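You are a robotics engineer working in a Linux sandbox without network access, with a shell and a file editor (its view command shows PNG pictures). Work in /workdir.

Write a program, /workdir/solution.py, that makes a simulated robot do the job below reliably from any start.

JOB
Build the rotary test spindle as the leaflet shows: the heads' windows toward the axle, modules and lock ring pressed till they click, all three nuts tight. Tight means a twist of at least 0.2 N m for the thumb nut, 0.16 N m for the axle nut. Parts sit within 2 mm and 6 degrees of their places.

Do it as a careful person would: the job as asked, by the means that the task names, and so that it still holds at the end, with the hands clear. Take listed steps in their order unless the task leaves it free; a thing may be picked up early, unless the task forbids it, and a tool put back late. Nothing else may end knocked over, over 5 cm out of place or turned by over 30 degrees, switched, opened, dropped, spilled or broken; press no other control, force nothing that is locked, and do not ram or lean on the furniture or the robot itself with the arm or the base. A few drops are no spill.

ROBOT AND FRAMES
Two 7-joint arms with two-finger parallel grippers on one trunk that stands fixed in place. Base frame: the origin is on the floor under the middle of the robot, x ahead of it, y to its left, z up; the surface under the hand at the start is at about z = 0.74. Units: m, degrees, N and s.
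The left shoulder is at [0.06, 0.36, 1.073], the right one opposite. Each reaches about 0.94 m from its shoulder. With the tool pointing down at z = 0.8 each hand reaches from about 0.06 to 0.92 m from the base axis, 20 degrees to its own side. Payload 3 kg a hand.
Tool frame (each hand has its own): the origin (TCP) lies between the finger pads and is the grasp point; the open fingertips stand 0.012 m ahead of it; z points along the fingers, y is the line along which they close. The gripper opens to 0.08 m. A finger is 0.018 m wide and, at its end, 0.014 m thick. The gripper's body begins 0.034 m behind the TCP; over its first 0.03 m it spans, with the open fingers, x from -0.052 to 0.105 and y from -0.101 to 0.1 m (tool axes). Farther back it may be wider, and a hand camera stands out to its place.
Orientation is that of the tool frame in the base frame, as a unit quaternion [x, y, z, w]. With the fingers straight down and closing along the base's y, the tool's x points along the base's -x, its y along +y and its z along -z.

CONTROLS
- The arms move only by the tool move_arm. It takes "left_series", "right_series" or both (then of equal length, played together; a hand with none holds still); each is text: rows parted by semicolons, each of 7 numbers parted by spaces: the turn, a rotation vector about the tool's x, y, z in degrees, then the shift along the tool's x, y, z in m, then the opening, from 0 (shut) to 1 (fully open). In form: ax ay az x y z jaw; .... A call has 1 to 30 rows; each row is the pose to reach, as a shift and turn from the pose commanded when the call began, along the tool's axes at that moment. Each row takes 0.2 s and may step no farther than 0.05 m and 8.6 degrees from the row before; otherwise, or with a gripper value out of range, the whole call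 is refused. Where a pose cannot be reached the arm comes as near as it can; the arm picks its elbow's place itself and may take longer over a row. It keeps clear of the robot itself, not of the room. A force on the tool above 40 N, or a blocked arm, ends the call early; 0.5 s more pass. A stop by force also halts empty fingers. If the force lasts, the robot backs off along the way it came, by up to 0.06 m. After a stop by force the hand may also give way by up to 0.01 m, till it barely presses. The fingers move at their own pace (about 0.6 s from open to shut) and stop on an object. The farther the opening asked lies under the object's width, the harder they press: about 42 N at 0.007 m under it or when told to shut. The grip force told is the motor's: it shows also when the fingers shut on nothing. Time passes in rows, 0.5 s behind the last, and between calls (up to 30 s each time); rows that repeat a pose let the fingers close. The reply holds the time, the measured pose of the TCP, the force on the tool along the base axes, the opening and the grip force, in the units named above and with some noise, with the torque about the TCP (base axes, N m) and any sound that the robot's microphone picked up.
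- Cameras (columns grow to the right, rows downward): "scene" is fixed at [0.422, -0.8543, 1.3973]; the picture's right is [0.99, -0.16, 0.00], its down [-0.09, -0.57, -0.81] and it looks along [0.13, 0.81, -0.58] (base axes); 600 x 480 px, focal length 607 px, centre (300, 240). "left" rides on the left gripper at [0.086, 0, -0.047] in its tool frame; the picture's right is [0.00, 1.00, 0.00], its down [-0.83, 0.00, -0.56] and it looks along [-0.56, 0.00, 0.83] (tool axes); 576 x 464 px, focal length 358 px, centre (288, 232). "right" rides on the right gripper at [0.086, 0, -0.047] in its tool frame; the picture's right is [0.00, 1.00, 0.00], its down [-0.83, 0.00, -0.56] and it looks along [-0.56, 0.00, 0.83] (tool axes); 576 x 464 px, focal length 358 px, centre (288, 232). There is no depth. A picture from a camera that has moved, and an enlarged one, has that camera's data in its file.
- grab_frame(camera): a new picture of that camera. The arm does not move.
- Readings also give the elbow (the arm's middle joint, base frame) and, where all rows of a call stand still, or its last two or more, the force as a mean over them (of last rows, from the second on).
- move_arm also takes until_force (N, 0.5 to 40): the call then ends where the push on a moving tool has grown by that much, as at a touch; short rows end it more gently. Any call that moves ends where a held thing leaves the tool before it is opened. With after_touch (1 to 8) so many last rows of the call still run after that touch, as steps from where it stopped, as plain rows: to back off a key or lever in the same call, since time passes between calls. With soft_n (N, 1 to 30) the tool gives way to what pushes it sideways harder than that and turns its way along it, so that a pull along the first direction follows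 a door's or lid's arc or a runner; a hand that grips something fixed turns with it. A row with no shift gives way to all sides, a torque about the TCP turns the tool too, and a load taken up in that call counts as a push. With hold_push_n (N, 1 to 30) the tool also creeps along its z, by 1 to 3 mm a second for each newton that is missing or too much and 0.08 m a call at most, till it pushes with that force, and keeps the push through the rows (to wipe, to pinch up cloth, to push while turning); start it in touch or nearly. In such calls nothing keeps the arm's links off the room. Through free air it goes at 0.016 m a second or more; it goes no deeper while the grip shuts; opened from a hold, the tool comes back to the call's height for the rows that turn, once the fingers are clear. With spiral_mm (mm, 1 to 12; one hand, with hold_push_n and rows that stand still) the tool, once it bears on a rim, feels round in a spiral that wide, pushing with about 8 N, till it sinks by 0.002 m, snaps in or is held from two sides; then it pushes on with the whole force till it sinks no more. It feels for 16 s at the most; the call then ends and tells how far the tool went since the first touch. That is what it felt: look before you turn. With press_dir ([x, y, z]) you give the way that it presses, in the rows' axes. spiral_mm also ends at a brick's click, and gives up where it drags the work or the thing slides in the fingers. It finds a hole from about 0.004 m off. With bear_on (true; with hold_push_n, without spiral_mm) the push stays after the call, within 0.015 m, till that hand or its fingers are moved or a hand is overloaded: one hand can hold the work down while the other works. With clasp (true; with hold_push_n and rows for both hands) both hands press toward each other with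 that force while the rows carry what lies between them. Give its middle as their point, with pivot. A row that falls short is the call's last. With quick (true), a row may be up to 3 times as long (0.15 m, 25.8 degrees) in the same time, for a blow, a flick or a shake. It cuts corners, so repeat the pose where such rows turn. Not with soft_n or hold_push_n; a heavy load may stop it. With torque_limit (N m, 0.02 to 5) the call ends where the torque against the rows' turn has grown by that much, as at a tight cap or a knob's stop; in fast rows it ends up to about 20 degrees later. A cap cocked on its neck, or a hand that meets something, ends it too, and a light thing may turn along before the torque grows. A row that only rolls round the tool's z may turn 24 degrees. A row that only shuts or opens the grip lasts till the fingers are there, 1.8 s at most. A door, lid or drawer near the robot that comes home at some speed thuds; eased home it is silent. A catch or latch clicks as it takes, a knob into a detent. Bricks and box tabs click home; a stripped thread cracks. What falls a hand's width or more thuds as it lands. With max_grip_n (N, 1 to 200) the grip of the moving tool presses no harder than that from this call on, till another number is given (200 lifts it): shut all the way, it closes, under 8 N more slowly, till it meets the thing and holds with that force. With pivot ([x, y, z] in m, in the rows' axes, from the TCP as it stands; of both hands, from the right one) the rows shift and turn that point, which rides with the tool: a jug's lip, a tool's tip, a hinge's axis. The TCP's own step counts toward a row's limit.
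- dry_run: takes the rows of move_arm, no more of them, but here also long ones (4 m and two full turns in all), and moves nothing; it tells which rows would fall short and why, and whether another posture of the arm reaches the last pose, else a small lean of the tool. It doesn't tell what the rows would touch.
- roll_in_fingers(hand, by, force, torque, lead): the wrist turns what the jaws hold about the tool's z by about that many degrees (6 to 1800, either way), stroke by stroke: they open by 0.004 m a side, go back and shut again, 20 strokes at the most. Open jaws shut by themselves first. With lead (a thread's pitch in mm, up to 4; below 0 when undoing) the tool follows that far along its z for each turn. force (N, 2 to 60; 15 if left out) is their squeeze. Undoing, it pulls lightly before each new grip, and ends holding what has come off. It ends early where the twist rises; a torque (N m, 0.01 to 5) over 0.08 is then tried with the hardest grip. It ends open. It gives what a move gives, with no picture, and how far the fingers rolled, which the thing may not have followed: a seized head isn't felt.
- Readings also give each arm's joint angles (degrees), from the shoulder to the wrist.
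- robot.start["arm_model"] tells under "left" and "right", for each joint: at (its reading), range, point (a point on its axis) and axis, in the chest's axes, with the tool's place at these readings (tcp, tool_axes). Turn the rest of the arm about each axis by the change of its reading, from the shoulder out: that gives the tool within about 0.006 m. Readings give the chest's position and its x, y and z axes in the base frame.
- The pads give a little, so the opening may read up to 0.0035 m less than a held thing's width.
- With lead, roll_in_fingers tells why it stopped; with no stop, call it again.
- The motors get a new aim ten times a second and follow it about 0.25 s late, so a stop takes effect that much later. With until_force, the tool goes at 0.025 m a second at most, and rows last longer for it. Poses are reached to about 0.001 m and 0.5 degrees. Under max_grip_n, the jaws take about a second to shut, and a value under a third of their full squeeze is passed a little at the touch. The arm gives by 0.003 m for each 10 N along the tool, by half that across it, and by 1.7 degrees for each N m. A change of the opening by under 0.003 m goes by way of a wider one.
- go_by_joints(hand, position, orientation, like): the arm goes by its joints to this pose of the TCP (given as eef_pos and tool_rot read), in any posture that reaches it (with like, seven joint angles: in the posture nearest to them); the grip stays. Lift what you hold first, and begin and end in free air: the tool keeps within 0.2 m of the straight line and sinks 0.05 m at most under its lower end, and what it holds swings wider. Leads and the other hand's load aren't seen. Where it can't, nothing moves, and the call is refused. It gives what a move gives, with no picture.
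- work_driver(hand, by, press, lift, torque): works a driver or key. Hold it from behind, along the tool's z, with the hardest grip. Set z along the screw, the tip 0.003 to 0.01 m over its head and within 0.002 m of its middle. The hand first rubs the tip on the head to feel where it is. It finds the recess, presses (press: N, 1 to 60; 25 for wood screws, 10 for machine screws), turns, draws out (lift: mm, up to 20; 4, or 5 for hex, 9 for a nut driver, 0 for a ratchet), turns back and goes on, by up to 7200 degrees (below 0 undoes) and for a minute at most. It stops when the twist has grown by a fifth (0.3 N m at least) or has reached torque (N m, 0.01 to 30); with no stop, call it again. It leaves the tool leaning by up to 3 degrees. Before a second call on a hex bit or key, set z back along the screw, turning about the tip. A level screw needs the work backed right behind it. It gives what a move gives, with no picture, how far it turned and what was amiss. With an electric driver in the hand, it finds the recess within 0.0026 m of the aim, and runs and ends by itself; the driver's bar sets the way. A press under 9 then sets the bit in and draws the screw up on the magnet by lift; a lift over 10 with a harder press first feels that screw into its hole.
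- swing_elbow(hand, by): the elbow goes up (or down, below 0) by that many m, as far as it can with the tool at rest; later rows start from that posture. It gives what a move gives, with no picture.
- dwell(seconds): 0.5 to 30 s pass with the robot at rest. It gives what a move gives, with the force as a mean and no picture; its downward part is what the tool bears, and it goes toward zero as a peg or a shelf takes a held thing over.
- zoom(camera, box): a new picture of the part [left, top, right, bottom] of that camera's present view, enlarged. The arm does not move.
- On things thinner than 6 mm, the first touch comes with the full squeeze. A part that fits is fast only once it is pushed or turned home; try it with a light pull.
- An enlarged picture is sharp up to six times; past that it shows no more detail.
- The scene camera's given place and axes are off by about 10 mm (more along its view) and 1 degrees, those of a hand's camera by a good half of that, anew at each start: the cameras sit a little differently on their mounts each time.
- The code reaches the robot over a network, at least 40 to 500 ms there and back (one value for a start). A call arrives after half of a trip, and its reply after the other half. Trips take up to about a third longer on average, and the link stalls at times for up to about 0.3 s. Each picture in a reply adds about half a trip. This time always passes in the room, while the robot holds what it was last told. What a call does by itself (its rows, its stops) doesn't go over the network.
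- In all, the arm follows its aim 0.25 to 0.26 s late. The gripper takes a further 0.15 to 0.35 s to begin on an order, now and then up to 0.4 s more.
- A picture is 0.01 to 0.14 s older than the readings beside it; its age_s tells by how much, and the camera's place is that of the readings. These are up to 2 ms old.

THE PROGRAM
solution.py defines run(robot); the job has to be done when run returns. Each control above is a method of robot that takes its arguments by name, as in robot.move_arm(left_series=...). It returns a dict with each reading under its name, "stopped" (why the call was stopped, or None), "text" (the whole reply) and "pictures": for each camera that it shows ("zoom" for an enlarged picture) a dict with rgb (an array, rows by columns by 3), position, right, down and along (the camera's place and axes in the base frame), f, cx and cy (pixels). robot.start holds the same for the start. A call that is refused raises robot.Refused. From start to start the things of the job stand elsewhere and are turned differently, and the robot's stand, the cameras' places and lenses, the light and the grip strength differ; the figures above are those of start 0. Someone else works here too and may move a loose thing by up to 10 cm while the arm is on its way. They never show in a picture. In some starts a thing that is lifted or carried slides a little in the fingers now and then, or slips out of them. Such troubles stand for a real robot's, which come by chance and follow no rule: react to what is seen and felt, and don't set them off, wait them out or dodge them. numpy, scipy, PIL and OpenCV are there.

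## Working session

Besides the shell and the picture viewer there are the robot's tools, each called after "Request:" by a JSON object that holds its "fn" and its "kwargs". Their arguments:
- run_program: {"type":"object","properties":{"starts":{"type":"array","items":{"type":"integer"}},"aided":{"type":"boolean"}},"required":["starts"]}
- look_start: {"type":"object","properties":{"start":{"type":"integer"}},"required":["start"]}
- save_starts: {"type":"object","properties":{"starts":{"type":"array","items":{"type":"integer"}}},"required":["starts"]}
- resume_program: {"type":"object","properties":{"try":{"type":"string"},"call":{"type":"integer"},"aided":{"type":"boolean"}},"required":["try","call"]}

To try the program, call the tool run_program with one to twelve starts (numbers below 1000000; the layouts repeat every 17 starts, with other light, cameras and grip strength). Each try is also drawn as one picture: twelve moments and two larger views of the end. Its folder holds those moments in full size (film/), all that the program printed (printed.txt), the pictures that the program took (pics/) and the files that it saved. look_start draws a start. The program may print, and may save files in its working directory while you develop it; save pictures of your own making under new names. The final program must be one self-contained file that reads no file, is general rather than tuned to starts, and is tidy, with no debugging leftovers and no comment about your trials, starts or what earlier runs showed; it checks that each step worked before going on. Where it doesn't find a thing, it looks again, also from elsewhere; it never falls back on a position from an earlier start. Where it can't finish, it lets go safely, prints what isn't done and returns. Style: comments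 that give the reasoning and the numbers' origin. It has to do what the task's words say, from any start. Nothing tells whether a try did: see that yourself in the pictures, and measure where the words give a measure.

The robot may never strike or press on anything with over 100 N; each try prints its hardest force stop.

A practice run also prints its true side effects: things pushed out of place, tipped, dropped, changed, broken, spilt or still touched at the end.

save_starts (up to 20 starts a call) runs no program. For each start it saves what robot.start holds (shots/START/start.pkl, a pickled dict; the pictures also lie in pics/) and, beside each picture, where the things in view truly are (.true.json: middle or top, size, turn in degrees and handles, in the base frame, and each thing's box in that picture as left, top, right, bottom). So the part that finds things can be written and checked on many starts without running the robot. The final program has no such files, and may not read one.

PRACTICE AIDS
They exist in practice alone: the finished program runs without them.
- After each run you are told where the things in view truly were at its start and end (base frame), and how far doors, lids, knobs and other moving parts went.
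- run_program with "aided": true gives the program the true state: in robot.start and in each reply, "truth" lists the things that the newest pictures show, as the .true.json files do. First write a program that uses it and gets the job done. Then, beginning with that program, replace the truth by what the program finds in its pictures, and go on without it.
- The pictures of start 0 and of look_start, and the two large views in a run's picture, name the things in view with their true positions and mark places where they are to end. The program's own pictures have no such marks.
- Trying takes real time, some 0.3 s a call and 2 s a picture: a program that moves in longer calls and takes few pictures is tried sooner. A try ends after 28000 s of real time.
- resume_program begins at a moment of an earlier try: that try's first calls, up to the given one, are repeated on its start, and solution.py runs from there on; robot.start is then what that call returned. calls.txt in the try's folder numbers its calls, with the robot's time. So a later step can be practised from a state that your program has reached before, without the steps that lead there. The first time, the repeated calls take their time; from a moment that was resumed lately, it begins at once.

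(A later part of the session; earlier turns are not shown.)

```bash
cd /workdir && cat src/c_parts.py src/d_arm.py
```

```text
# ------------------------------------------------------------------------- the kit
# All sizes are in mm, measured on the parts in enlarged pictures. A part's frame has its origin in
# the middle of its foot. The plate's lies at the axle's foot, with x toward the sockets.

BLUE_INSIDE = (0.7, 0, -0.7)
BRASS_INSIDE = (-0.5, -0.3, 0.8)
RED_INSIDE = (-0.8, 0.4, 0.4)
GREEN_INSIDE = (0.5, -0.8, 0.3)
PINK_INSIDE = (-1.0, 1.0, 0)


def body(outline, low, high, change, hole=None, bevel=0.0):
    return silhouette(outline, low, high, change, hole, bevel), Prism(outline, low, high, hole)


def shape_of(bodies, markings=(), unseen=()):
    """`unseen` are prisms whose outline is too faint to be used, such as those that mirror the bench."""
    return Shape([edges for edges, _ in bodies] + list(markings), [prism for _, prism in bodies] + list(unseen))


PLATE_THICK, TRAY_FLOOR = 16 * MM, 4 * MM
STUD, DOWEL, POCKET = 80, 65, 43        # from the axle, to either side
SOCKET, LEVEL_RING = (50, 66), (-48, -66)
STUD_TOP, AXLE_TOP = 21.5, 60

PLATE = shape_of(
    [body(circle(28.8, *LEVEL_RING, 40), 0, 2, DARK_INSIDE, circle(22.8, *LEVEL_RING, 40))]
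    + [body(rectangle(18.7, 38.7, SOCKET[0], side * SOCKET[1]), 0, 6.9, DARK_INSIDE) for side in (1, -1)],
    [marking(rectangle(139.2, 199.2), -0.2, LIGHT_INSIDE)] * 2,
    [Prism(circle(16), 0, 21.5), Prism(circle(10), 21.5, 49), Prism(circle(6), 49, AXLE_TOP)]
    + [Prism(circle(6, 0, side * STUD), 0, STUD_TOP) for side in (1, -1)]
    + [Prism(circle(4, 0, side * DOWEL), 0, 8.5) for side in (1, -1)])
PLATE_SLAB = Prism(rectangle(140, 200), -16, 0)

BENCH_TOP = Prism(rectangle(3000, 3000), -100, 0)

TRAY = Shape([marking(rectangle(210, 270), 6, PINK_INSIDE)],
             [Prism(rectangle(4, 270, side * 103, 0), 0, 8) for side in (1, -1)]
             + [Prism(rectangle(210, 4, 0, side * 133), 0, 8) for side in (1, -1)])
TRAY_OUTLINE = shape_of([body(rectangle(210, 270), 0, 8, PINK_INSIDE, bevel=1)])
TRAY_SLAB = Prism(rectangle(210, 270), 0, 4)

# The leaflet leans back on a wedge; its frame lies in the middle of its foot, x toward its back.
LEAFLET_FACE = frame((0, 0, 4 * MM), (0, -62, 0))
LEAFLET = Shape([moved(marking(rectangle(330, 424, 165), 0, LIGHT_INSIDE), LEAFLET_FACE)], [])
LEAFLET_FOOT = Shape([moved(marking(rectangle(70, 424, 35), 0, LIGHT_INSIDE)[samples], LEAFLET_FACE)
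                      for samples in [slice(0, 42, 2)] + [slice(14, 28)] * 2], [])
LEAFLET_STAND = Prism(np.array([[-3, 0], [195, 0], [195, 310], [160, 310]]), -213, 213)
STAND_ON_LEAFLET = frame(turn=(90, 0, 0))


class Kind:
    """A kind of part: how it looks and where it is held.

    colour: the kind of patch by which it is first noticed; period: after how many degrees it looks
    the same, 0 if round; widths: across y and, if it can be held that way too, across x;
    tips: the fingertips' height over its foot; along: where on its x it is held.
    """

    def __init__(self, name, count, colour, period, widths, tips, shape, along=0):
        self.name, self.count, self.colour, self.period, self.shape = name, count, colour, period, shape
        self.widths, self.tips, self.along = np.array(widths) * MM, tips * MM, along * MM
        self.corners = np.concatenate([prism.corners for prism in shape.prisms])
        self.height = self.corners[:, 2].max()
        self.radius = length(self.corners[:, :2]).max()
        self.points = np.concatenate([self.corners, shape.edges[::2, POINT]])


# The bracket's and the head's x point away from the axle: pocket and window are at negative x.
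BRACKET = Kind("head bracket", 2, "blue", 360, [24], 2, shape_of(
    [body(rectangle(63.2, 24.1), 0, 11.5, BLUE_INSIDE, bevel=0.3),
     body(rectangle(28.4, 20, -17.4), 11.5, 14.4, BLUE_INSIDE)],
    [marking(circle(6.7, 19.5, 0, 20), 11.5, DARK_INSIDE), marking(circle(4.6, 4.5, 0, 14), 11.5, DARK_INSIDE)]),
    along=13)
HEAD = Kind("read head", 2, "dark", 360, [12.4, 20.5], 4, shape_of(
    [body(rectangle(20.5, 12.4), 0, 10, DARK_INSIDE, bevel=0.4)],
    [marking(rectangle(8.9, 8.3, -3.95), 10.1, LIGHT_INSIDE), marking(rectangle(5.9, 5.6, -3.95), 10.1, DARK_INSIDE),
     marking(rectangle(7.6, 6.3, 5.55, -2.5), 10.1, LIGHT_INSIDE)]))
MODULE = Kind("interface module", 2, "dark", 180, [12, 32], 15, shape_of(
    [body(rectangle(32, 12), 0, 32, DARK_INSIDE, bevel=0.5)],
    [marking(circle(3.9, corners=24), 32.2, GREEN_INSIDE)]
    + [moved(marking(rectangle(24, 11.2, 0, 20.8), 6.1, LIGHT_INSIDE), flat((0, 0, 0), yaw) @ frame(turn=(90, 0, 0)))
       for yaw in (0, 180)]))
THUMB_NUT = Kind("thumb nut", 2, "yellow", 0, [25], 6, shape_of(
    [body(circle(25.4), 3.6, 13.6, BRASS_INSIDE, bevel=0.6)],
    [marking(circle(6.4, corners=16), 13.3, DARK_INSIDE)], [Prism(circle(14), 0, 3.6)]))
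LEVEL = Kind("bubble level", 1, "yellow", 0, [22], 3.5, shape_of(
    [body(circle(22.1), 0, 12, DARK_INSIDE, bevel=0.6)],
    [marking(circle(17.6), 12, LIGHT_INSIDE), marking(circle(17.6, corners=30), 12, BRASS_INSIDE)]))
BEARING = Kind("ball bearing", 2, "light", 0, [26], 1.5, shape_of(
    [], [marking(circle(22.1), 8, DARK_INSIDE), marking(circle(14.8), 8, LIGHT_INSIDE),
         marking(circle(25.9, corners=30), 7.6, LIGHT_INSIDE)], [Prism(circle(26), 0, 8)]))
SPACER = Kind("bearing spacer", 1, "yellow", 0, [16], 2.5, shape_of(
    [body(circle(16), 0, 12, BRASS_INSIDE, bevel=0.5)], [marking(circle(11, corners=16), 11.7, DARK_INSIDE)]))
HUB = Kind("spindle hub", 1, "light", 0, [34.5], 17, shape_of(
    [body(circle(48), 0, 3.2, LIGHT_INSIDE, bevel=0.4), body(circle(34.6), 3.2, 34, ANY, bevel=0.4)],
    [marking(circle(20.9), 34, DARK_INSIDE), marking(circle(34.2), 33.9, LIGHT_INSIDE)]))
DISC = Kind("code disc", 1, "dark", 0, [50], 3, shape_of(
    [body(circle(50.2), 1.3, 11.4, DARK_INSIDE, circle(36.5), 0.5)],
    [marking(circle(108), 1.2, ANY)], [Prism(circle(108), 0, 1.5, circle(36.5))]))
LOCK_RING = Kind("lock ring", 1, "red", 0, [48], 2, shape_of(
    [body(circle(48.2), 0, 11.1, RED_INSIDE, circle(35), 0.8)]))
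AXLE_NUT = Kind("axle nut", 1, "dark", 0, [30], 8, shape_of(
    [body(circle(30.1), 6.5, 18.5, DARK_INSIDE, bevel=0.6)],
    [marking(circle(6.6, corners=20), 18.1, DARK_INSIDE)], [Prism(circle(16), 0, 6.5)]))
KINDS = (DISC, HUB, LOCK_RING, BRACKET, LEVEL, BEARING, THUMB_NUT, SPACER, MODULE, AXLE_NUT, HEAD)


def seat(x, y, z, yaw=0):
    return flat(np.array([x, y, z]) * MM, yaw)


# The leaflet's steps in their order, each with the part's pose on the plate. The bracket's hole for
# the stud lies 19.5 mm from its middle. The heights add up from the axle's shoulder and the parts' sizes.
STEPS = ([(BRACKET, seat(0, side * (STUD - 19.5), 0, side * 90)) for side in (1, -1)]
         + [(THUMB_NUT, seat(0, side * STUD, 11.5)) for side in (1, -1)]
         + [(HEAD, seat(0, side * POCKET, 11.5, side * 90)) for side in (1, -1)]
         + [(LEVEL, seat(*LEVEL_RING, 0))]
         + [(MODULE, seat(SOCKET[0], side * SOCKET[1], 1, 90)) for side in (1, -1)]
         + [(BEARING, seat(0, 0, 21.5)), (SPACER, seat(0, 0, 29.5)), (BEARING, seat(0, 0, 41.5)),
            (HUB, seat(0, 0, 19.5)), (DISC, seat(0, 0, 22.5)), (LOCK_RING, seat(0, 0, 34)),
            (AXLE_NUT, seat(0, 0, 49.5))])


# ------------------------------------------------------------------------- the hand
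# Its sizes, in mm and in the tool frame, are from the data sheet and from pictures of one hand by the other.

OPEN = 0.08
TIPS = 0.0123       # the fingertips touch this far ahead of the TCP


def finger_prisms(opening):
    """Both fingers: the pad with its backing, then the shank that slants outward."""
    half = opening / MM / 2
    return [prism for side in (1, -1) for prism in (
        Prism(rectangle(18, 14.5, 0, side * (half + 7.25)), -6.5, TIPS / MM),
        Prism(rectangle(20, 11, 0, side * (half + 14)), -14, -6.5),
        Prism(rectangle(21, 15.5, 0, side * (half + 18.5)), -35, -14))]


def box_points(xs, ys, zs, spacing):
    """Points all over a box's faces."""
    lines = [np.linspace(low, high, int(np.ceil((high - low) / spacing)) + 1) for low, high in (xs, ys, zs)]
    points = np.stack(np.meshgrid(*lines), axis=-1).reshape(-1, 3)
    return points[np.any((points == points.min(axis=0)) | (points == points.max(axis=0)), axis=1)] * MM


FINGER_POINTS = np.concatenate([box_points(*np.column_stack([prism.corners.min(axis=0), prism.corners.max(axis=0)]) / MM, 3)
                                for prism in finger_prisms(0)[:3]])
HAND_POINTS = np.concatenate([box_points((-21, 21), (-102, 102), (-35, -35), 5),        # the body's underside
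                              box_points((-22, 22), (-102, 102), (-125, -35), 12),      # the body
                              box_points((-53, -22), (-24, 24), (-84, -42), 6),         # the box on its back
                              box_points((74, 110), (-14, 14), (-85, -49), 6),          # the camera
                              box_points((22, 74), (-8, 8), (-100, -70), 8),            # its strut
                              box_points((-44, 75), (-75, 75), (-150, -110), 25),       # the wrist and its handle
                              box_points((-46, 46), (-46, 46), (-260, -150), 25)])


def finger_points(opening):
    one = FINGER_POINTS + (0, opening / 2, 0)
    return np.concatenate([one, one * (1, -1, 1)])


# ------------------------------------------------------------------------- one arm

class Trouble(Exception):
    """A step did not work out; it may be tried again."""


def tool_angles(pose):
    """A tool pose as a heading and, after it, a lean (a level rotation vector), both in degrees."""
    axis = np.cross(-UP, pose[:3, 2])
    lean = unit(axis) * np.degrees(np.arctan2(length(axis), -pose[2, 2]))
    return yaw_of(frame(turn=-lean) @ pose), lean


class Aim:
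    """The commanded pose, from which a call's rows count. The robot doesn't tell it.

    The joints move in steps, so a reading scatters round it by 0.5 mm and 0.2 degrees. It is
    therefore carried on from call to call, and readings in free air correct it as in a Kalman filter.
    """

    SCATTER = np.diag([0.5] * 3 + [0.2] * 3) ** 2

    def __init__(self, pose):
        self.pose, self.doubt = pose, self.SCATTER

    def go(self, pose):
        lever = np.eye(6)
        lever[:3, 3:] = np.cross(np.radians(np.eye(3)), (pose[:3, 3] - self.pose[:3, 3]) / MM).T
        self.pose, self.doubt = pose, lever @ self.doubt @ lever.T + 0.002 * self.SCATTER

    def stop(self, goal, reading):
        """After a stop it lies on the row's line, as far along as the tool got."""
        way = unit(goal[:3, 3] - self.pose[:3, 3])
        self.go(shifted(self.pose, way * (way @ (reading[:3, 3] - self.pose[:3, 3]))))
        self.doubt[:3, :3] += np.outer(way, way)

    def correct(self, reading):
        miss = np.r_[(reading[:3, 3] - self.pose[:3, 3]) / MM, turn_of(reading @ inverse(self.pose))]
        weight = np.linalg.inv(self.doubt + self.SCATTER)
        if miss @ weight @ miss > 40:       # far beyond the scatter: the track is lost
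            self.pose, self.doubt = reading, self.SCATTER
            return
        here = frame(self.pose[:3, 3])
        self.pose = here @ nudge(self.doubt @ weight @ miss) @ inverse(here) @ self.pose
        self.doubt = self.doubt - self.doubt @ weight @ self.doubt


class Arm:
    STEP, TURN = 0.045, 8.0     # a row may go 0.05 m and 8.6 degrees
    GIVE = 0.3 * MM             # along the tool, for each newton

    def __init__(self, robot, side):
        self.robot, self.side = robot, side
        self.sign = 1 if side == "left" else -1
        self.shoulder = np.add(robot.start["chest position"], robot.start["arm_model"][side]["point"][0])
        self.rest = pointing_down((0.40, 0.46 * self.sign, 1.03), 0, -12)
        self.mount = CAMERA
        self.opening = OPEN
        self.read(robot.start)
        self.aim = Aim(self.pose)
        # Part of the error in the camera's data is a constant shift in the base frame.
        first = View(robot.start["pictures"][side], CAMERA)
        self.camera_offset = first.tool[:3, 3] - self.pose[:3, 3]
        self.focal, self.centre = first.f, first.size / 2

    def read(self, reply):
        self.reply = reply
        self.pose = frame(reply[self.side + "_eef_pos"])
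        self.pose[:3, :3] = Rotation.from_quat(reply[self.side + "_tool_rot"]).as_matrix()
        self.force = np.array(reply[self.side + "_force"])
        self.torque = np.array(reply[self.side + "_ft_torque"])
        self.width = reply[self.side + "_gripper_width"]
        return reply

    def look(self, at=None, radius=0.0):
        """A picture from this hand's camera, enlarged round a place if one is given."""
        if at is None:
            picture = self.robot.grab_frame(camera=self.side)["pictures"][self.side]
        else:
            seen = apply(inverse(self.pose @ self.mount), at)
            half = self.centre * np.clip(radius * self.focal / seen[2] / self.centre[1], 1 / 5, 1)
            middle = np.clip(self.centre + seen[:2] * self.focal / seen[2], half, 2 * self.centre - half)
            box = np.r_[middle - half, middle + half].round(3).tolist()
            picture = self.robot.zoom(camera=self.side, box=box)["pictures"]["zoom"]
        view = View(picture, self.mount, self.camera_offset)
        view.hiding = [(finger, view.tool) for finger in finger_prisms(self.width)]
        return view

    def bearing(self, place):
        return np.degrees(np.arctan2(place[1] - self.shoulder[1], place[0] - self.shoulder[0]))

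    def wrist_turn(self, pose):
        """How far the last joint is from the middle of its range, which is 164 degrees either way."""
        wrist = apply(pose, (0, 0, -0.207))
        return wrap(tool_angles(pose)[0] - self.bearing(wrist) + 45 * self.sign)

    def stretch(self, pose):
        """From shoulder to wrist, which lies 0.207 m behind the TCP and 0.088 m beside the tool's axis."""
        to_axis = apply(pose, (0, 0, -0.207)) - self.shoulder
        along = to_axis @ pose[:3, 2]
        return np.hypot(along, length(to_axis - along * pose[:3, 2]) - 0.088)

    def reaches(self, pose):
        """Whether the pose leaves some room (fully stretched, the arm measures 0.719 m) and keeps off the other arm."""
        return 0.24 < self.stretch(pose) < 0.708 and abs(self.wrist_turn(pose)) < 152 and pose[1, 3] * self.sign > -0.27

    def strain(self, pose):
        """A cost for being near the arm's limits."""
        return (self.wrist_turn(pose) / 130) ** 2 + (self.stretch(pose) / 0.68) ** 6

    def between(self, start, goal, step=STEP):
        """Poses, a row apart, on the straight way; the heading goes round the way that the wrist allows."""
        (yaw, lean), (goal_yaw, goal_lean) = tool_angles(start), tool_angles(goal)
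        by_wrist = self.wrist_turn(goal) - self.wrist_turn(start)
        turn = wrap(goal_yaw - yaw)
        if abs(turn) > 12:
            turn = by_wrist + wrap(turn - by_wrist)
        shift = goal[:3, 3] - start[:3, 3]
        count = int(np.ceil(max(length(shift) / step, (abs(turn) + length(goal_lean - lean)) / self.TURN, 1)))
        return [frame(start[:3, 3] + share * shift, lean + share * (goal_lean - lean))
                @ pointing_down((0, 0, 0), yaw + share * turn) for share in np.arange(1, count + 1) / count]

    def way(self, goals, step=STEP):
        """Rows through the goals; each corner is held for a row, or the lagging arm would cut it."""
        poses = [self.aim.pose]
        for goal in goals:
            if not np.allclose(goal, poses[-1], atol=1e-5):
                poses += self.between(poses[-1], goal, step) + [goal]
        return poses[1:-1] or poses

    def send(self, poses, **options):
        """One call that takes the tool through these poses; tells whether it was stopped."""
        steps = [inverse(self.aim.pose) @ pose for pose in poses]
        rows = [np.r_[turn_of(step), step[:3, 3], self.opening / OPEN] for step in steps]
        series = "; ".join(" ".join(f"{number:.6f}" for number in row) for row in rows)
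        stopped = self.read(self.robot.move_arm(**{self.side + "_series": series}, **options))["stopped"]
        if stopped:
            self.aim.stop(poses[-1], self.pose)
        else:
            self.aim.go(poses[-1])
        return bool(stopped)

    def move(self, *goals, step=STEP):
        """Goes through free air by way of the goals."""
        poses = self.way(goals, step)
        for first in range(0, len(poses), 30):
            stopped = self.send(poses[first:first + 30])
            self.aim.correct(self.pose)
            if stopped:
                raise Trouble(f"the {self.side} arm was stopped: {self.reply['stopped']}")
        if length(self.pose[:3, 3] - goals[-1][:3, 3]) > 0.012:
            raise Trouble(f"the {self.side} arm fell short of its goal")

    def feel(self, goal, force=4.0, step=3 * MM):
        """Goes slowly toward the goal; tells whether it met something on the way."""
        far = length(goal[:3, 3] - self.aim.pose[:3, 3])
        return self.send(self.way([goal], max(step, far / 29)), until_force=force)

    def press(self, force, rows=8, **options):
        """Pushes straight down with this force."""
        down = (inverse(self.aim.pose)[:3, :3] @ -UP).round(4).tolist()
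        self.send([self.aim.pose] * rows, hold_push_n=force, press_dir=down, **options)
        self.aim = Aim(shifted(self.aim.pose, self.pose[:3, 3] - self.aim.pose[:3, 3]
                               - self.GIVE * self.force * (0.5, 0.5, 1)))

    def set_fingers(self, opening):
        self.opening = min(opening, OPEN)
        self.send([self.aim.pose])
```

```bash
cd /workdir && cat src/e_see.py src/f_plan.py
```

```text
# ------------------------------------------------------------------------- finding things

def search_all_over(view, shape, z, yaws, cell=4 * MM):
    """The best score and pose of a large flat thing anywhere in the nearer part of a picture."""
    middle = view.on_plane(view.size * (0.5, 0.4), z)
    return sweep(view, shape, [flat(middle, yaw) for yaw in yaws], 0.34, cell)


def calibrate(views, plate, mount, reaches, rise=20):
    """The camera's mount on the tool and the plate's pose, from views of the plate from several sides.

    `rise` is how many mm the plate's height may be off.
    """
    known = inverse(CAMERA) @ mount
    change = np.r_[known[:3, 3] / MM, turn_of(known), np.zeros(6)]
    spread = [8] * 3 + [1] * 3 + [20, 20, rise, 0.1, 0.1, 5]
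    for reach in reaches:
        matches = [Match(view.mounted(mount), PLATE, plate @ nudge(change[6:]), reach) for view in views]

        def misses(trial):
            return np.concatenate([match.misses(plate @ nudge(trial[6:]), match.view.tool @ CAMERA @ nudge(trial[:6]))
                                   for match in matches])

        change = robust_step(misses, change, reach / 3, spread)
        mount = CAMERA @ nudge(change[:6])
    for view in views:
        view.mounted(mount)
    plate = plate @ nudge(change[6:])
    return mount, flat(plate[:3, 3], yaw_of(plate))


def colour_patches(view):
    """Masks of the colours by which parts are first noticed; the bounds leave room for a colour cast."""
    red, green, blue = np.moveaxis(view.smooth + 4, -1, 0)
    small = cv2.resize(green, None, fx=0.25, fy=0.25, interpolation=cv2.INTER_AREA).clip(0, 255).astype(np.uint8)
    around = cv2.resize(cv2.medianBlur(small, 31), tuple(view.size)).astype(float)
    return {"blue": blue > 1.45 * red + 8,
            "red": red > 1.9 * green + 10,
            "yellow": (green > 1.2 * blue + 6) & (red > 1.2 * blue + 6),
            "dark": green < 0.75 * around,
            "light": (green > 1.2 * around) | (green < 0.5 * around)}


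def patch_places(view, mask, z, kind):
    """Where on the plane at z the mask has patches that could belong to a part of this kind."""
    closed = cv2.morphologyEx(mask.astype(np.uint8), cv2.MORPH_CLOSE, np.ones((5, 5), np.uint8))
    closed = cv2.morphologyEx(closed, cv2.MORPH_OPEN, np.ones((5, 5), np.uint8))
    _, _, stats, middles = cv2.connectedComponentsWithStats(closed)
    places = view.on_plane(middles[1:], z)
    areas = stats[1:, cv2.CC_STAT_AREA] * (apply(inverse(view.camera), places)[:, 2] / view.f) ** 2
    shares = areas / (np.pi * min(kind.shape.radius, 0.025) ** 2)
    return view.unhidden(places[(shares > 0.06) & (shares < 6)])


class Part:
    def __init__(self, kind, pose):
        self.kind, self.pose = kind, pose

    @property
    def middle(self):
        return apply(self.pose, UP * self.kind.height / 2)

    def solids(self):
        return self.kind.shape.solids(self.pose)


class Bench:
    """What is known to stand on the bench."""

    def __init__(self, plate):
        self.plate = plate
        self.trays, self.leaflet = [], None
        self.loose, self.built = [], []

    @property
    def z(self):
        return self.plate[2, 3] - PLATE_THICK

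    def floor_at(self, place):
        """The height of what a part at this place stands on."""
        for slab, pose in [(PLATE_SLAB, self.plate)] + [(TRAY_SLAB, tray) for tray in self.trays]:
            if slab.distance(apply(inverse(pose), [[*place[:2], pose[2, 3] + slab.high - MM]]))[0] < 0:
                return pose[2, 3] + slab.high
        return self.z

    def standing(self, place, yaw=0.0):
        return flat((*place[:2], self.floor_at(place)), yaw)

    def fixtures(self):
        solids = PLATE.solids(self.plate) + [(PLATE_SLAB, self.plate)]
        for tray in self.trays:
            solids += TRAY.solids(tray) + [(TRAY_SLAB, tray)]
        if self.leaflet is not None:
            solids.append((LEAFLET_STAND, self.leaflet @ STAND_ON_LEAFLET))
        return solids

    def find_trays(self, views):
        self.trays = []
        found = [search_all_over(view, TRAY, self.z, range(0, 180, 4)) for view in views]
        for score, pose in sorted(found, key=lambda pair: -pair[0]):
            if score > 0.4 and all(length(pose[:3, 3] - tray[:3, 3]) > 0.2 for tray in self.trays):
                self.trays.append(fit(views, TRAY_OUTLINE, pose, (8, 5, 3, 2)))

    def find_leaflet(self, views):
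        found = [search_all_over(view, LEAFLET_FOOT, self.z, np.arange(yaw - 7, yaw + 8, 1.5))
                 for view in views for yaw in range(-30, 31, 15)]
        found = sorted(found, key=lambda pair: -pair[0])[:8]
        best = max((fit(views, LEAFLET, pose, (20, 12, 8, 5, 3, 2)) for _, pose in found),
                   key=lambda pose: agreement(views, LEAFLET, pose, 2 * MM))
        self.leaflet = best if agreement(views, LEAFLET, best, 2 * MM) > 0.5 else None

    def candidates(self, views, kinds):
        """Parts that the pictures may show, with how well each agrees with all of them; best first."""
        found = []
        for view in views:
            patches = colour_patches(view)
            for kind in kinds:
                yaws = np.arange(0, kind.period or 1, 12)
                for place in patch_places(view, patches[kind.colour], self.z + 0.7 * kind.height, kind):
                    poses = [self.standing(place, yaw) for yaw in yaws]
                    score, pose = sweep(view, kind.shape, poses, 0.016, kind.shape.radius / 20)
                    if score > 0.3:
                        found.append((score, kind, pose, view))
        parts = []
        for _, kind, pose, view in sorted(found, key=lambda entry: -entry[0]):
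            if sum(part.kind is kind and length(part.pose[:3, 3] - pose[:3, 3]) < 0.005 for _, part in parts) < 2:
                pose = fit([view], kind.shape, self.standing(pose[:3, 3], yaw_of(pose)), (3, 2))
                pose = fit(views, kind.shape, pose, (3, 2))
                parts.append((agreement(views, kind.shape, pose), Part(kind, pose)))
        return sorted(parts, key=lambda pair: -pair[0])

    def find_parts(self, views, wanted):
        """Adds the best candidates for the wanted kinds (a list with repeats) to the loose parts."""
        wanted = list(wanted)
        for score, part in self.candidates(views, set(wanted)):
            taken = [solid for other in self.loose + self.built for solid in other.solids()] + self.fixtures()
            if part.kind in wanted and score > 0.4 and clearance(part.middle[None], taken) > 0:
                wanted.remove(part.kind)
                self.loose.append(part)
        return wanted

    def solids(self, without=None):
        parts = [solid for part in self.loose + self.built if part is not without for solid in part.solids()]
        return parts + self.fixtures() + [(BENCH_TOP, flat((0, 0, self.z)))]

    def near_leaflet(self, points):
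        return self.leaflet is not None and clearance(points, [(LEAFLET_STAND, self.leaflet @ STAND_ON_LEAFLET)]) < 0.011


# ------------------------------------------------------------------------- choosing grips and ways

class Grip:
    """A way to hold a part: the tool's pose in the part's frame, and what speaks against it."""

    def __init__(self, kind, yaw, lean, rise):
        crosswise = bool(kind.period) and yaw % 180 != 0
        self.width, self.lean = kind.widths[int(crosswise)], lean
        middle = (kind.tips + kind.height) / 2
        depth = middle - kind.tips - rise
        self.tool = pointing_down((kind.along, 0, middle), yaw, lean) @ frame((0, 0, depth - TIPS))
        self.cost = abs(lean) / 8 + rise / (1.5 * MM) + 2 * crosswise


def grips_of(kind):
    yaws = range(0, 360, 180 // len(kind.widths) if kind.period else 15)
    rises = np.arange(0, min(kind.height - kind.tips - 2.5 * MM, 7 * MM), 1.5 * MM)
    leans = (0, 8, -8, 15, -15, 22, -22, 30, -30)
    return sorted((Grip(kind, *choice) for choice in itertools.product(yaws, leans, rises)), key=lambda grip: grip.cost)


class Stance:
    """The hand at a part: its pose, how wide it may open there, and what speaks against it."""

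    # The fingers' gap to the part and their room to all sides, from ample to tight.
    FITS = ((5 * MM, 4 * MM), (4 * MM, 1.5 * MM), (2 * MM, 0.5 * MM))

    def __init__(self, bench, arm, part, pose, grip):
        self.pose, self.tool, self.cost = pose, pose @ grip.tool, np.inf
        if not arm.reaches(self.tool):
            return
        solids = bench.solids(without=part)
        hand = apply(self.tool, HAND_POINTS)
        if clearance(hand, solids, 2 * MM) < 2 * MM or bench.near_leaflet(hand):
            return
        for rank, (gap, room) in enumerate(self.FITS):
            self.opening = grip.width + 2 * gap
            fingers = finger_points(self.opening)
            fingers = apply(self.tool, fingers + room * np.sign(fingers) * (1, 1, 0) * (fingers[:, 2:] < 0 if grip.lean else 1))
            if clearance(np.concatenate([fingers, apply(self.tool, finger_points(grip.width))]), solids, MM) > 0.7 * MM:
                self.cost = rank + arm.strain(self.tool)
                return


class Plan:
    """Which arm takes a part, by which grip, and how it stands at both ends."""

    def __init__(self, arm, grip, take, put):
        self.arm, self.grip, self.take, self.put = arm, grip, take, put
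        self.cost = grip.cost + take.cost + put.cost


def best_plan(bench, arms, part, goals, grips):
    """The easiest way to bring a part to any of these poses with one grip, or None."""
    best, puts = None, {}
    for grip, arm in itertools.product(grips, arms):
        bound = best.cost - grip.cost if best else np.inf
        if not arm.reaches(part.pose @ grip.tool) or arm.strain(part.pose @ grip.tool) >= bound:
            continue
        # A round part's grips differ only by a turn, so they share their stances at the goal.
        ends = []
        for goal in goals:
            key = (arm.side, (goal @ grip.tool + 1e-7).round(4).tobytes())
            if key not in puts:
                puts[key] = Stance(bench, arm, part, goal, grip).cost
            ends.append(puts[key])
        if min(ends) < bound:
            take = Stance(bench, arm, part, part.pose, grip)
            if take.cost + min(ends) < bound:
                best = Plan(arm, grip, take, Stance(bench, arm, part, goals[np.argmin(ends)], grip))
    return best


def free_way(bench, arm, goal, load=np.zeros((0, 3))):
    """Poses by way of which the hand and its load (points in the tool frame) get to the goal, clear of everything."""
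    points = np.concatenate([HAND_POINTS[::2], finger_points(arm.opening)[::3], finger_points(arm.width)[::3], load])
    solids = bench.solids()
    start = arm.aim.pose

    def clear(poses):
        return all(clearance(apply(pose, points), solids, 11 * MM) > 9 * MM for pose in poses)

    # It goes only as high as needed; round the leaflet it draws back toward the robot.
    for back, height in itertools.product((0, 0.08, 0.16), bench.z + np.arange(0.04, 0.2, 0.015)):
        ends = [at_height(pose, max(pose[2, 3], height)) for pose in (start, goal)]
        vias = [shifted(pose, (-min(back, max(pose[0, 3] - 0.55, 0)), 0, 0)) for pose in ends] if back else []
        way = ends[:1] + vias + ends[1:]
        if clear(way) and all(clear(arm.between(a, b, 0.015)) for a, b in zip(way, way[1:])):
            return way + [goal]
    raise Trouble("there is no free way")
```

```bash
cd /workdir && cat src/g_job.py dev/wrap.py dev/mk.py dev/ba.py dev/kv.py dev/lg.sh dev/probe2.py dev/t16.py dev/t17.py
```

```text
# ------------------------------------------------------------------------- the job

class Job:
    def __init__(self, robot):
        self.robot = robot
        self.arms = [Arm(robot, side) for side in ("left", "right")]
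        self.grips = {kind: grips_of(kind) for kind in KINDS}
        self.bench = None

    # ---- getting to know the bench

    def overviews(self):
        """Pictures of the whole bench from 0.3 m above it, by each hand of its own half."""
        views = {}
        for arm in self.arms:
            self.give_way_to(arm)
            views[arm] = []
            for x, y, z in ((0.40, 0.46, 1.03), (0.66, 0.44, 1.03), (0.66, 0.14, 1.03), (0.54, 0.02, 1.05), (0.40, 0.15, 1.03)):
                self.travel(arm, pointing_down((x, y * arm.sign, z), 0, -12))
                views[arm].append(arm.look())
        return views

    def survey(self):
        for arm in self.arms:
            arm.move(at_height(arm.pose, max(arm.pose[2, 3], 1.0)), arm.rest)
        far = self.overviews()
        views = sum(far.values(), [])
        score, plate = max((search_all_over(view, PLATE, 0.74 + PLATE_THICK, range(0, 360, 4)) for view in views),
                           key=lambda pair: pair[0])
        note("plate", score, plate[:3, 3], yaw_of(plate))
        near = {}
        for arm in self.arms[::-1]:
            self.give_way_to(arm)
            near[arm] = []
            facing = flat(plate[:3, 3], arm.bearing(plate[:3, 3]))
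            for yaw, tilt in ((-90, 0), (-30, 20), (30, -20), (90, 0)):
                arm.move(facing @ frame(turn=(tilt, 0, 0)) @ pointing_down((-0.03, 0, 0.15), yaw))
                near[arm].append(arm.look())
            arm.mount, plate = calibrate(near[arm], plate, arm.mount, (24, 16, 10, 6, 4))
            arm.mount, plate = calibrate(near[arm] + far[arm], plate, arm.mount, (10, 6, 4, 3, 2, 2))
        self.bench = bench = Bench(plate)
        self.map_bench(views)
        spot = self.free_spots(0.02)[0]
        arm.opening = 0.02
        tool = pointing_down(spot + UP * TIPS, arm.bearing(spot))
        self.travel(arm, shifted(tool, UP * 0.015))
        if not arm.feel(shifted(tool, -UP * 0.008), 3):
            raise Trouble("the bench is not where it was seen")
        plate = at_height(plate, arm.pose[2, 3] - TIPS + PLATE_THICK)
        arm.move(shifted(tool, UP * 0.03))
        plates = []
        for arm in self.arms:
            arm.mount, seen = calibrate(near[arm] + far[arm], plate, arm.mount, (6, 4, 3, 2, 2), rise=1e-4)
            plates.append(seen)
            note("cal", arm.side, seen[:3, 3] * 1e3, yaw_of(seen), (arm.mount - CAMERA)[:3, 3] * 1e3, turn_of(inverse(CAMERA) @ arm.mount))
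        rise = UP * (plate[2, 3] - bench.plate[2, 3])
        bench.plate = flat(np.mean(plates, axis=0)[:3, 3], yaw_of(np.mean(plates, axis=0)))
        bench.trays = [fit(views, TRAY_OUTLINE, shifted(tray, rise)) for tray in bench.trays]
        for part in bench.loose:
            part.pose = fit(views, part.kind.shape, shifted(part.pose, rise), (3, 2))

    def map_bench(self, views):
        bench = self.bench
        bench.find_trays(views)
        bench.find_leaflet(views)
        for view in views:
            if bench.leaflet is not None:
                view.hiding.append((LEAFLET_STAND, bench.leaflet @ STAND_ON_LEAFLET))
        bench.loose = []
        missing = bench.find_parts(views, [kind for kind, _ in STEPS[len(bench.built):]])
        note("missing", [kind.name for kind in missing])

    def free_spots(self, radius):
        """Places on the bare bench between the robot and the plate, the roomiest first."""
        bench = self.bench
        spots = [np.array([x, y, bench.z]) for x in np.arange(0.40, 0.56, 0.02) for y in np.arange(-0.2, 0.21, 0.02)]
        solids = bench.solids()[:-1]
        room = [min(clearance(spot + UP * [[2 * MM], [8 * MM]], solids, radius + 0.07), 1) - 0.02 * abs(spot[1]) + 0.02 * spot[0] for spot in spots]
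        return [spots[index] for index in np.argsort(room)[::-1]]

    # ---- moving about

    def travel(self, arm, goal, load=np.zeros((0, 3))):
        way = free_way(self.bench, arm, goal, load) if self.bench else [goal]
        arm.move(*way, step=0.03 if len(load) else arm.STEP)

    def give_way_to(self, arm):
        for other in self.arms:
            if other is not arm and length(other.pose[:3, 3] - other.rest[:3, 3]) > 0.02:
                self.travel(other, other.rest)

    # ---- taking a part

    def locate(self, part, views):
        """Corrects a part's pose from close pictures; tells how well it agrees with them."""
        shape = part.kind.shape
        turns = (-8, 0, 8) if part.kind.period else (0,)
        _, pose = sweep(views[-1], shape, [part.pose @ flat((0, 0, 0), turn) for turn in turns], 0.006, 0.4 * MM)
        part.pose = fit(views, shape, pose, (5, 3, 2))
        return agreement(views, shape, part.pose)

    def take(self, part, goals, grips):
        bench, kind = self.bench, part.kind
        plan = best_plan(bench, self.arms, part, goals, grips)
        arm = plan.arm
        self.give_way_to(arm)
        arm.opening = min(OPEN, plan.grip.width + 0.03)
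        self.travel(arm, shifted(plan.take.tool, UP * (kind.height - kind.tips + 0.06)))
        before = part.pose
        views = [arm.look()]
        score = self.locate(part, views)
        note("seen", kind.name, score, (part.pose - before)[:3, 3] * 1e3, part.pose[:3, 3] * 1e3, yaw_of(part.pose))
        if score < 0.45:
            raise Trouble(f"the {kind.name} is not where it was")
        plan = best_plan(bench, [arm], part, goals, [plan.grip])
        arm.opening = plan.take.opening
        arm.move(shifted(plan.take.tool, UP * (kind.height - kind.tips + 0.01)))
        before = part.pose
        views = [arm.look(part.middle, kind.shape.radius + 0.01)]
        score = self.locate(part, views)
        note("seen", kind.name, score, (part.pose - before)[:3, 3] * 1e3, yaw_of(part.pose))
        keep("close", views[0], part)
        arm.feel(part.pose @ plan.grip.tool)
        arm.set_fingers(0)
        view = arm.look(part.middle, kind.shape.radius + 0.006)
        held = inverse(arm.pose) @ part.pose
        pose = fit([view], kind.shape, part.pose, (10, 6, 4, 3))
        note("held", held[:3, 3] * 1e3, "fit", (inverse(view.tool) @ pose)[:3, 3] * 1e3, yaw_of(pose) - yaw_of(part.pose), agreement([view], kind.shape, pose), "width", arm.width * 1e3)
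        part.pose = pose
        keep("shut", view, part)
        held = inverse(view.tool) @ pose
        bench.loose.remove(part)
        return plan, held

    def put(self, part, plan, held):
        arm, kind, goal = plan.arm, part.kind, plan.put.pose
        entry = ENTRY[kind] * MM + self.bench.plate[2, 3]
        tool = goal @ inverse(held)
        above = entry - goal[2, 3]
        self.travel(arm, shifted(tool, UP * (above + 0.006)), apply(held, kind.points))
        part.pose = arm.pose @ held
        view = arm.look(part.middle, kind.shape.radius + 0.006)
        part.pose = view.tool @ held
        pose = fit([view], kind.shape, part.pose, (10, 6, 4, 3))
        free = fit([view], kind.shape, part.pose, (10, 6, 4, 3), (3, 3, 3, 3, 3, 3))
        note("carried", (inverse(view.tool) @ pose - held)[:3, 3] * 1e3, yaw_of(pose) - yaw_of(part.pose), agreement([view], kind.shape, pose),
             "free", (inverse(view.tool) @ free - held)[:3, 3] * 1e3, turn_of(inverse(part.pose) @ free))
        keep("carried", view, part)
        view = arm.look()
        view.hiding += part.solids() + [solid for other in self.bench.built for solid in other.solids()]
        plate = fit([view], PLATE, self.bench.plate)
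        note("plate", (plate - self.bench.plate)[:3, 3] * 1e3, yaw_of(plate), agreement([view], PLATE, plate))
        keep("over", view, part)
        arm.move(shifted(tool, UP * (above + 0.002)))
        note("error", (arm.pose @ held - goal)[:3, 3] * 1e3)
        arm.feel(shifted(tool, -UP * 0.004), 6)
        note("landed", (arm.pose @ held - goal)[:3, 3] * 1e3, "over plate", ((arm.pose @ held)[2, 3] - self.bench.plate[2, 3]) * 1e3)
        if kind in (THUMB_NUT, AXLE_NUT):
            keep("landed", arm.look(), part)
            for _ in range(4):
                reply = arm.read(self.robot.roll_in_fingers(hand=arm.side, by=1800, lead=1, torque=0.3))
                arm.aim = Aim(arm.pose)
                note("rolled", (arm.pose @ held - goal)[:3, 3] * 1e3)
                keep("rolled", arm.look(), part)
                if reply["stopped"] or (arm.pose @ held - goal)[2, 3] < 0.5 * MM:
                    break
        else:
            if (arm.pose @ held)[2, 3] > entry - 1.2 * MM:
                arm.press(10, spiral_mm=3)
                note("spiral", (arm.pose @ held - goal)[:3, 3] * 1e3)
            arm.press(25 if kind in (MODULE, LOCK_RING) else 8)
            note("pressed", (arm.pose @ held - goal)[:3, 3] * 1e3)
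            arm.move(arm.pose)
        arm.set_fingers(plan.put.opening)
        arm.move(shifted(arm.aim.pose, UP * 0.05))
        part.pose = goal
        view = arm.look(part.middle, kind.shape.radius + 0.015)
        free = fit([view], kind.shape, part.pose, (10, 6, 4, 3), (.3, .3, 3, .01, .01, 3))
        note("built", agreement([view], kind.shape, goal), (free - goal)[:3, 3] * 1e3, agreement([view], kind.shape, free))
        keep("built", view, part)
        self.bench.built.append(part)

    def build(self):
        for kind, seat in STEPS[len(self.bench.built):]:
            checkpoint(self, kind.name)
            goals = [self.bench.plate @ seat @ flat((0, 0, 0), yaw) for yaw in range(0, 360, kind.period or 15)]
            grips = [grip for grip in self.grips[kind] if grip.lean == 0 or kind not in (THUMB_NUT, AXLE_NUT)]
            plans = [(best_plan(self.bench, self.arms, part, goals, grips), part) for part in self.bench.loose if part.kind is kind]
            part = min(plans, key=lambda pair: pair[0].cost if pair[0] else np.inf)[1]
            self.put(part, *self.take(part, goals, grips))


ENTRY = {BRACKET: STUD_TOP, THUMB_NUT: STUD_TOP, HEAD: 14.4, LEVEL: 2, MODULE: 7, BEARING: AXLE_TOP, SPACER: AXLE_TOP, HUB: AXLE_TOP,
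         DISC: AXLE_TOP, LOCK_RING: AXLE_TOP, AXLE_NUT: AXLE_TOP}


def run(robot):
    job = resumed(robot) or Job(robot)
    if not job.bench:
        job.survey()
    job.build()


# ---- development harness
import time as _time, pickle as _pickle, traceback as _tb
_STD=('stopped','text','clock','truth','pictures','chest position','chest axes','taken')
class _Log:
    def __init__(s,robot):
        s._r=robot;s.start=robot.start;s.Refused=robot.Refused;s.n=0;s.f=open('log.txt','w');s.truth=robot.start.get('truth')
        globals()['_LOG']=s
    def note(s,*a):
        print('   #',*a,file=s.f);s.f.flush()
    def __getattr__(s,name):
        fn=getattr(s._r,name)
        def call(**kw):
            s.n+=1
            k2={k:(('%d:'%(v.count(';')+1))+' '.join('%.4g'%(float(x)*(1e3 if 2<i<6 else 1)) for i,x in enumerate(v.split(';')[-1].split())) if k.endswith('series') else (np.round(v,3).tolist() if isinstance(v,(list,float)) else v)) for k,v in kw.items()}
            try: r=fn(**kw)
            except Exception as e:
                print(s.n,name,k2,'REFUSED',e,file=s.f);s.f.flush();raise
            if 'truth' in r: s.truth=r['truth']
            side='left' if ('left_series' in kw or kw.get('hand')=='left') else 'right' if ('right_series' in kw or kw.get('hand')=='right') else s.__dict__.get('side','left')
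            s.side=side
            ex=[l for l in r['text'].split('\n') if not l.startswith(('left_','right_','chest','clock','taken')) and 'joints allow' not in l and 'of its own' not in l]
            o=''
            if side+'_eef_pos' in r:
                from scipy.spatial.transform import Rotation as _R
                M=_R.from_quat(r[side+'_tool_rot']).as_matrix()
                o='t=%s p=%s yaw=%.1f z=%s F=%s T=%s w=%.1f g=%s q=%s'%(r.get('clock'),np.round(np.array(r[side+'_eef_pos'])*1e3,1).tolist(),np.degrees(np.arctan2(-M[0,1],M[1,1])),np.degrees(M[:2,2]).round(1).tolist(),r[side+'_force'],r[side+'_ft_torque'],r[side+'_gripper_width']*1e3,r[side+'_grasp_force'],[round(q) for q in r[side+'_joint angles']])
            print(s.n,name,' '.join('%s=%s'%(k.replace('_series',''),v) for k,v in k2.items()),'->',o.replace(', ',','),'STOP' if r['stopped'] else '',' | '.join(ex).replace("the force on the tool changed by as much as was asked; the commanded pose now lies on the row's line, as far along as the tool got",'touch'),file=s.f);s.f.flush()
            return r
        return call
np.set_printoptions(precision=2,suppress=True,linewidth=200)
def note(*a): _LOG.note(*[('%.2f'%x if isinstance(x,(float,np.floating)) else x) for x in a])
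_KEPT=[];_CP={}
def keep(tag,view,part=None):
    d={k:v for k,v in view.__dict__.items() if k not in('smooth','hiding')};d['rgb']=d['rgb'].astype(np.uint8)
    d['hiding']=[(p.__dict__,q) for p,q in view.hiding]
    _KEPT.append((_LOG.n,tag,d,part and part.kind.name,part and part.pose))
class _P(_pickle.Pickler):
    def persistent_id(s,o):
        if isinstance(o,_Log): return 'robot'
        if isinstance(o,Kind): return 'K'+o.name
        if isinstance(o,type) and globals().get(o.__name__) is o and o is not Rotation: return 'C'+o.__name__
class _U(_pickle.Unpickler):
    def persistent_load(s,i):
        return _LOG if i=='robot' else globals()[i[1:]] if i[0]=='C' else [k for k in KINDS if k.name==i[1:]][0]
def checkpoint(job,name):
    import io
    b=io.BytesIO();d={k:v for k,v in job.__dict__.items() if k!='grips'}
    for a in job.arms: a.reply={k:v for k,v in a.reply.items() if k not in('pictures','truth')}
    _P(b).dump(d);_CP[_LOG.n]=b.getvalue();note('=====',name,'checkpoint',_LOG.n)
def resumed(robot):
    if '_STATE' not in globals(): return None
    import io,base64,zlib
    job=Job.__new__(Job);job.__dict__=_U(io.BytesIO(zlib.decompress(base64.b64decode(_STATE)))).load();job.grips={kind: grips_of(kind) for kind in KINDS};_LOG.n=_CALL
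    return job
_run=run
def run(robot):
    t=_time.time()
    try: _run(_Log(robot))
    finally: _pickle.dump(_KEPT,open('kept.pkl','wb'));_pickle.dump(_CP,open('cp.pkl','wb'));_LOG.note('real time',round(_time.time()-t),'cpu',round(_time.process_time()))
# mk.py [rundir call]: dev build, optionally with a saved state
import sys,glob,pickle,base64,zlib
s=''.join(open(f).read() for f in sorted(glob.glob('/workdir/src/[a-z]_*.py')))
if len(sys.argv)>2:
    s+='\n_CALL=%s\n_STATE=%r\n'%(sys.argv[2],base64.b64encode(zlib.compress(pickle.load(open(f'/workdir/runs/{sys.argv[1]}/cp.pkl','rb'))[int(sys.argv[2])])))
if len(sys.argv) in(2,4): s+=open(sys.argv[-1]).read()
s+=open('/workdir/dev/wrap.py').read()
compile(s,'solution.py','exec');open('/workdir/solution.py','w').write(s)
import pickle,sys,glob,json,time
for f in sorted(glob.glob('/workdir/src/[a-f]_*.py')): exec(open(f).read())
from scipy.optimize import least_squares
sys.path.insert(0,'/workdir')
from mont import mont
np.set_printoptions(precision=3,suppress=True,linewidth=170)
def rect(v,F,x0,x1,y0,y1,res):
    X,Y=np.meshgrid(np.arange(x0,x1,res),np.arange(y0,y1,res),indexing='ij')
    q=v.project(apply(F,np.stack([X,Y,0*X],-1)*MM)).astype(np.float32)
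    return np.clip(cv2.remap(v.rgb,q[...,0],q[...,1],cv2.INTER_CUBIC),0,255).astype(np.uint8)[...,::-1].copy()
def draw(v,items,k=2,reach=None):
    im=cv2.resize(v.rgb.astype(np.uint8)[...,::-1],None,fx=k,fy=k,interpolation=cv2.INTER_CUBIC)
    for shape,pose in items:
        e=shape.visible(v,pose)
        for q in v.project(apply(pose,e[:,POINT])): cv2.circle(im,tuple(int(x) for x in np.round(((q+.5)*k-.5)*16)),16,(255,0,255),-1,cv2.LINE_AA,4)
        if reach:
            for q in Match(v,shape,pose,reach).found: cv2.circle(im,tuple(int(x) for x in np.round(((q+.5)*k-.5)*16)),10,(0,255,0),-1,cv2.LINE_AA,4)
    return im
def grid(im,x0,y0,res,step=5):
    im=im.copy();h,w=im.shape[:2]
    for x in np.arange(np.ceil(x0/step)*step,x0+h*res,step):
        r=int(round((x-x0)/res));cv2.putText(im,'%g'%x,(2,r+4),0,0.4,(0,255,255))
        for y in np.arange(np.ceil(y0/step)*step,y0+w*res,step):
            c=int(round((y-y0)/res));cv2.drawMarker(im,(c,r),(0,255,255),0,4)
    for y in np.arange(np.ceil(y0/step)*step,y0+w*res,step): cv2.putText(im,'%g'%y,(int((y-y0)/res)-8,10),0,0.4,(0,255,255))
    return im
def mnt(d,t):
    m=CAMERA@frame(turn=t);m[:3,3]+=np.array(d)*MM;return m
M1={'right':mnt([0.891,4.294,3.789],[-0.419,0.133,0.083]),'left':mnt([5.086,1.953,-2.412],[-0.168,-0.557,-0.533])}
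K={k.name:k for k in KINDS}
def kept(run):
    o=[]
    for n,tag,d,name,pose in pickle.load(open(f'/workdir/runs/{run}/kept.pkl','rb')):
        v=View.__new__(View);v.__dict__.update(d);v.rgb=v.rgb.astype(np.float32);v.smooth=cv2.GaussianBlur(v.rgb,(0,0),0.7);h=[]
        for pd,q in d['hiding']:
            p=Prism.__new__(Prism);p.__dict__=pd;h.append((p,q))
        v.hiding=h;o.append((n,tag,v,K.get(name),pose))
    return o
def label(im,t):
    im=np.ascontiguousarray(im);cv2.putText(im,t,(4,20),0,0.7,(0,0,0),4);cv2.putText(im,t,(4,20),0,0.7,(0,255,255),2);return im
# kv.py run cols scale selectors(tag | n | a-b)
exec(open('/workdir/dev/ba.py').read())
sel=sys.argv[4:];ims=[]
for run in sys.argv[1].split(','):
  for n,tag,v,k,pose in kept(run):
    if any(s==tag or s==str(n) or (k and s==tag+':'+k.name.split()[-1]) or ('-' in s and int(s.split('-')[0])<=n<=int(s.split('-')[1])) for s in sel):
        ims.append(label(draw(v,[(k.shape,pose)] if k and 'raw' not in sel else [],1),f'{n} {tag}'))
cv2.imwrite('/workdir/v/a.jpg',mont(ims,int(sys.argv[2]),float(sys.argv[3])));print(len(ims))
#!/bin/bash
# lg.sh run [from to]: the short log
grep -E '^   #|STOP|force|push|roll|click|thud|sound|left the|REFUSED|reach' /workdir/runs/$1/log.txt | sed 's/ q=\[[^]]*\]//; s/ yaw=[^ ]* z=[^ ]*//; s/move_arm //; s/ press_dir=\[[^]]*\]//; s/stopped in row/row/; s/ (left hand)//; s/ (right hand)//; s/ -> t=[^ ]*//; s/=\([0-9]*\):[^ ]* [^ ]* [^ ]* [^ ]* [^ ]*/=\1:/' | cut -c1-${W:-420}

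def run(robot):
    job=Job(robot)
    for arm in job.arms: arm.move(arm.rest)
    arm=job.arms[1];arm.move(pointing_down((0.56,-0.04,1.05),0,-5));v=arm.look()
    _,P=search_all_over(v,PLATE,0.756,range(-20,21,4));P=fit([v],PLATE,P,(8,4,2));note(P[:3,3]*1e3)
    for arm in job.arms[::-1]:
        job.give_way_to(arm);s=arm.side
        F=flat(P[:3,3],arm.bearing(P[:3,3]))
        for x,y,yaw in((-0.12,0.08,0),(-0.2,-0.08,0),(-0.06,0,90),(-0.06,0,-90)):
            arm.move(F@pointing_down((x,y,0.26),yaw,-12));keep(s+' far',arm.look(),Part(LEVEL,P))
        for yaw,tilt in((-90,0),(-30,20),(30,-20),(90,0)):
            arm.move(F@frame(turn=(tilt,0,0))@pointing_down((-0.03,0,0.15),yaw));keep(s+' near',arm.look())
        R=flat(apply(P,(-0.048,-0.066,0)),arm.bearing(P[:3,3]))
        arm.move(R@pointing_down((0,0,0.1),90))
        for yaw in(90,30,-30,-90):
            arm.move(R@pointing_down((0,0,0.042),yaw));keep(s+' low',arm.look())
        arm.move(R@pointing_down((0,0,0.1),-90),pointing_down((0.42,0,0.86),arm.bearing(P[:3,3])))
        for o in(0.08,0.04,0.0):
            arm.set_fingers(o)
            for sd in((1,-1) if o else (0,)):
                keep(s+' finger %g %g'%(o,arm.width),arm.look(apply(arm.pose,(0,sd*(o/2+0.006),0)),0.018))
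            keep(s+' whole %g %g'%(o,arm.width),arm.look())
        arm.opening=OPEN
exec(open('/workdir/dev/ba.py').read())
C={}
for s in(0,1,2,7):
    Ks=kept(f'012_start{s}')
    for side in('left','right'):
        g=lambda t:[v for n,tag,v,k,p in Ks if tag.startswith(side+' '+t)]
        P0=Ks[0][4];m,P=calibrate(g('near'),P0,CAMERA,(24,16,10,6,4));m,P=calibrate(g('near')+g('far'),P,m,(10,6,4,3,2,2));m0=m
        V=g('near')+g('far')+g('low');m,P=calibrate(V,P,m,(10,6,4,3,2,2,2))
        res=[np.median(np.abs(Match(v,PLATE,P,2).misses(P))) for v in V]
        e=np.array([(fit([v],PLATE,P)-P)[:2,3] for v in V])*1e3
        print(s,side[0],(m-CAMERA)[:3,3]*1e3,turn_of(inverse(CAMERA)@m),P[:3,3]*1e3,round(yaw_of(P),2),'tcp shift',(m0@inverse(m))[:3,3]*1e3,'res %.2f'%np.mean(res),'view err',np.sqrt((e**2).mean(0)))
        C[s,side]=(m,P)
pickle.dump(C,open('/workdir/dev/cal12.pkl','wb'))
Ks=kept('012_start1');m,P=C[1,'right'];ims=[]
for n,tag,v,k,p in Ks:
    if tag.startswith('right finger') and float(tag.split()[2])>0:
        v.mounted(m);o=float(tag.split()[2])*500;sd=1 if len(ims)%2==0 else -1
        F=v.tool@frame((9*MM,sd*o*MM,0),(0,-90,0))
        ims.append(grid(cv2.convertScaleAbs(rect(v,F,-9,15,-3 if sd>0 else -17,17 if sd>0 else 3,0.05),alpha=1.4),-9,-3 if sd>0 else -17,0.05,2))
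cv2.imwrite('v/a.jpg',mont(ims,4,1))
exec(open('/workdir/dev/ba.py').read())
C=pickle.load(open('/workdir/dev/cal12.pkl','rb'))
for s in(0,1,2,7):
    Ks=kept(f'012_start{s}')
    for side in('left','right'):
        V=[v for n,tag,v,k,p in Ks if tag.split()[0]==side and tag.split()[1] in('near','far','low')];m,P=C[s,side]
        Ms=[Match(v.mounted(m),PLATE,P,3) for v in V]
        def res(x,mask):
            y=np.zeros(len(mask));y[mask]=x;o=[]
            for M in Ms:
                pts=M.points.copy();edge=pts[:,2]<-1e-4
                pts[edge,:2]*=1+y[20:22]/100;pts[~edge,:2]*=1+y[22]/100
                T=M.view.tool.copy();T[:3,:3]=frame(turn=y[16:19])[:3,:3]@T[:3,:3]
                c=apply(inverse(T@m@nudge(y[:6]))@P@nudge(y[6:12]),pts);u=c[:,:2]/c[:,2:]
                q=u*(1+y[15]*(u**2).sum(1,keepdims=True))*(M.view.f+y[12])+M.view.centre+y[13:15]
                o.append(((q-M.found)*M.normals).sum(1)+y[19]*np.where(edge,1,-1))
            return np.concatenate(o)
        for name,idx in(('base',[]),('bloom',[19]),('+f',[19,12]),('+k',[19,12,15]),('+model',[19,12,15,20,21,22]),('+rot',[19,12,15,20,21,22,16,17,18])):
            mask=np.zeros(23,bool);mask[list(range(12))+idx]=1
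            r=least_squares(res,np.zeros(mask.sum()),args=(mask,),loss='cauchy',f_scale=0.3);y=np.zeros(23);y[mask]=r.x
            if s in(1,7) or name in('+model',): print(s,side[0],V[0].f,name,'%.3f'%np.median(np.abs(r.fun)),((P@nudge(y[6:12]))[:3,3]*1e3).round(2),y[idx].round(3))
```

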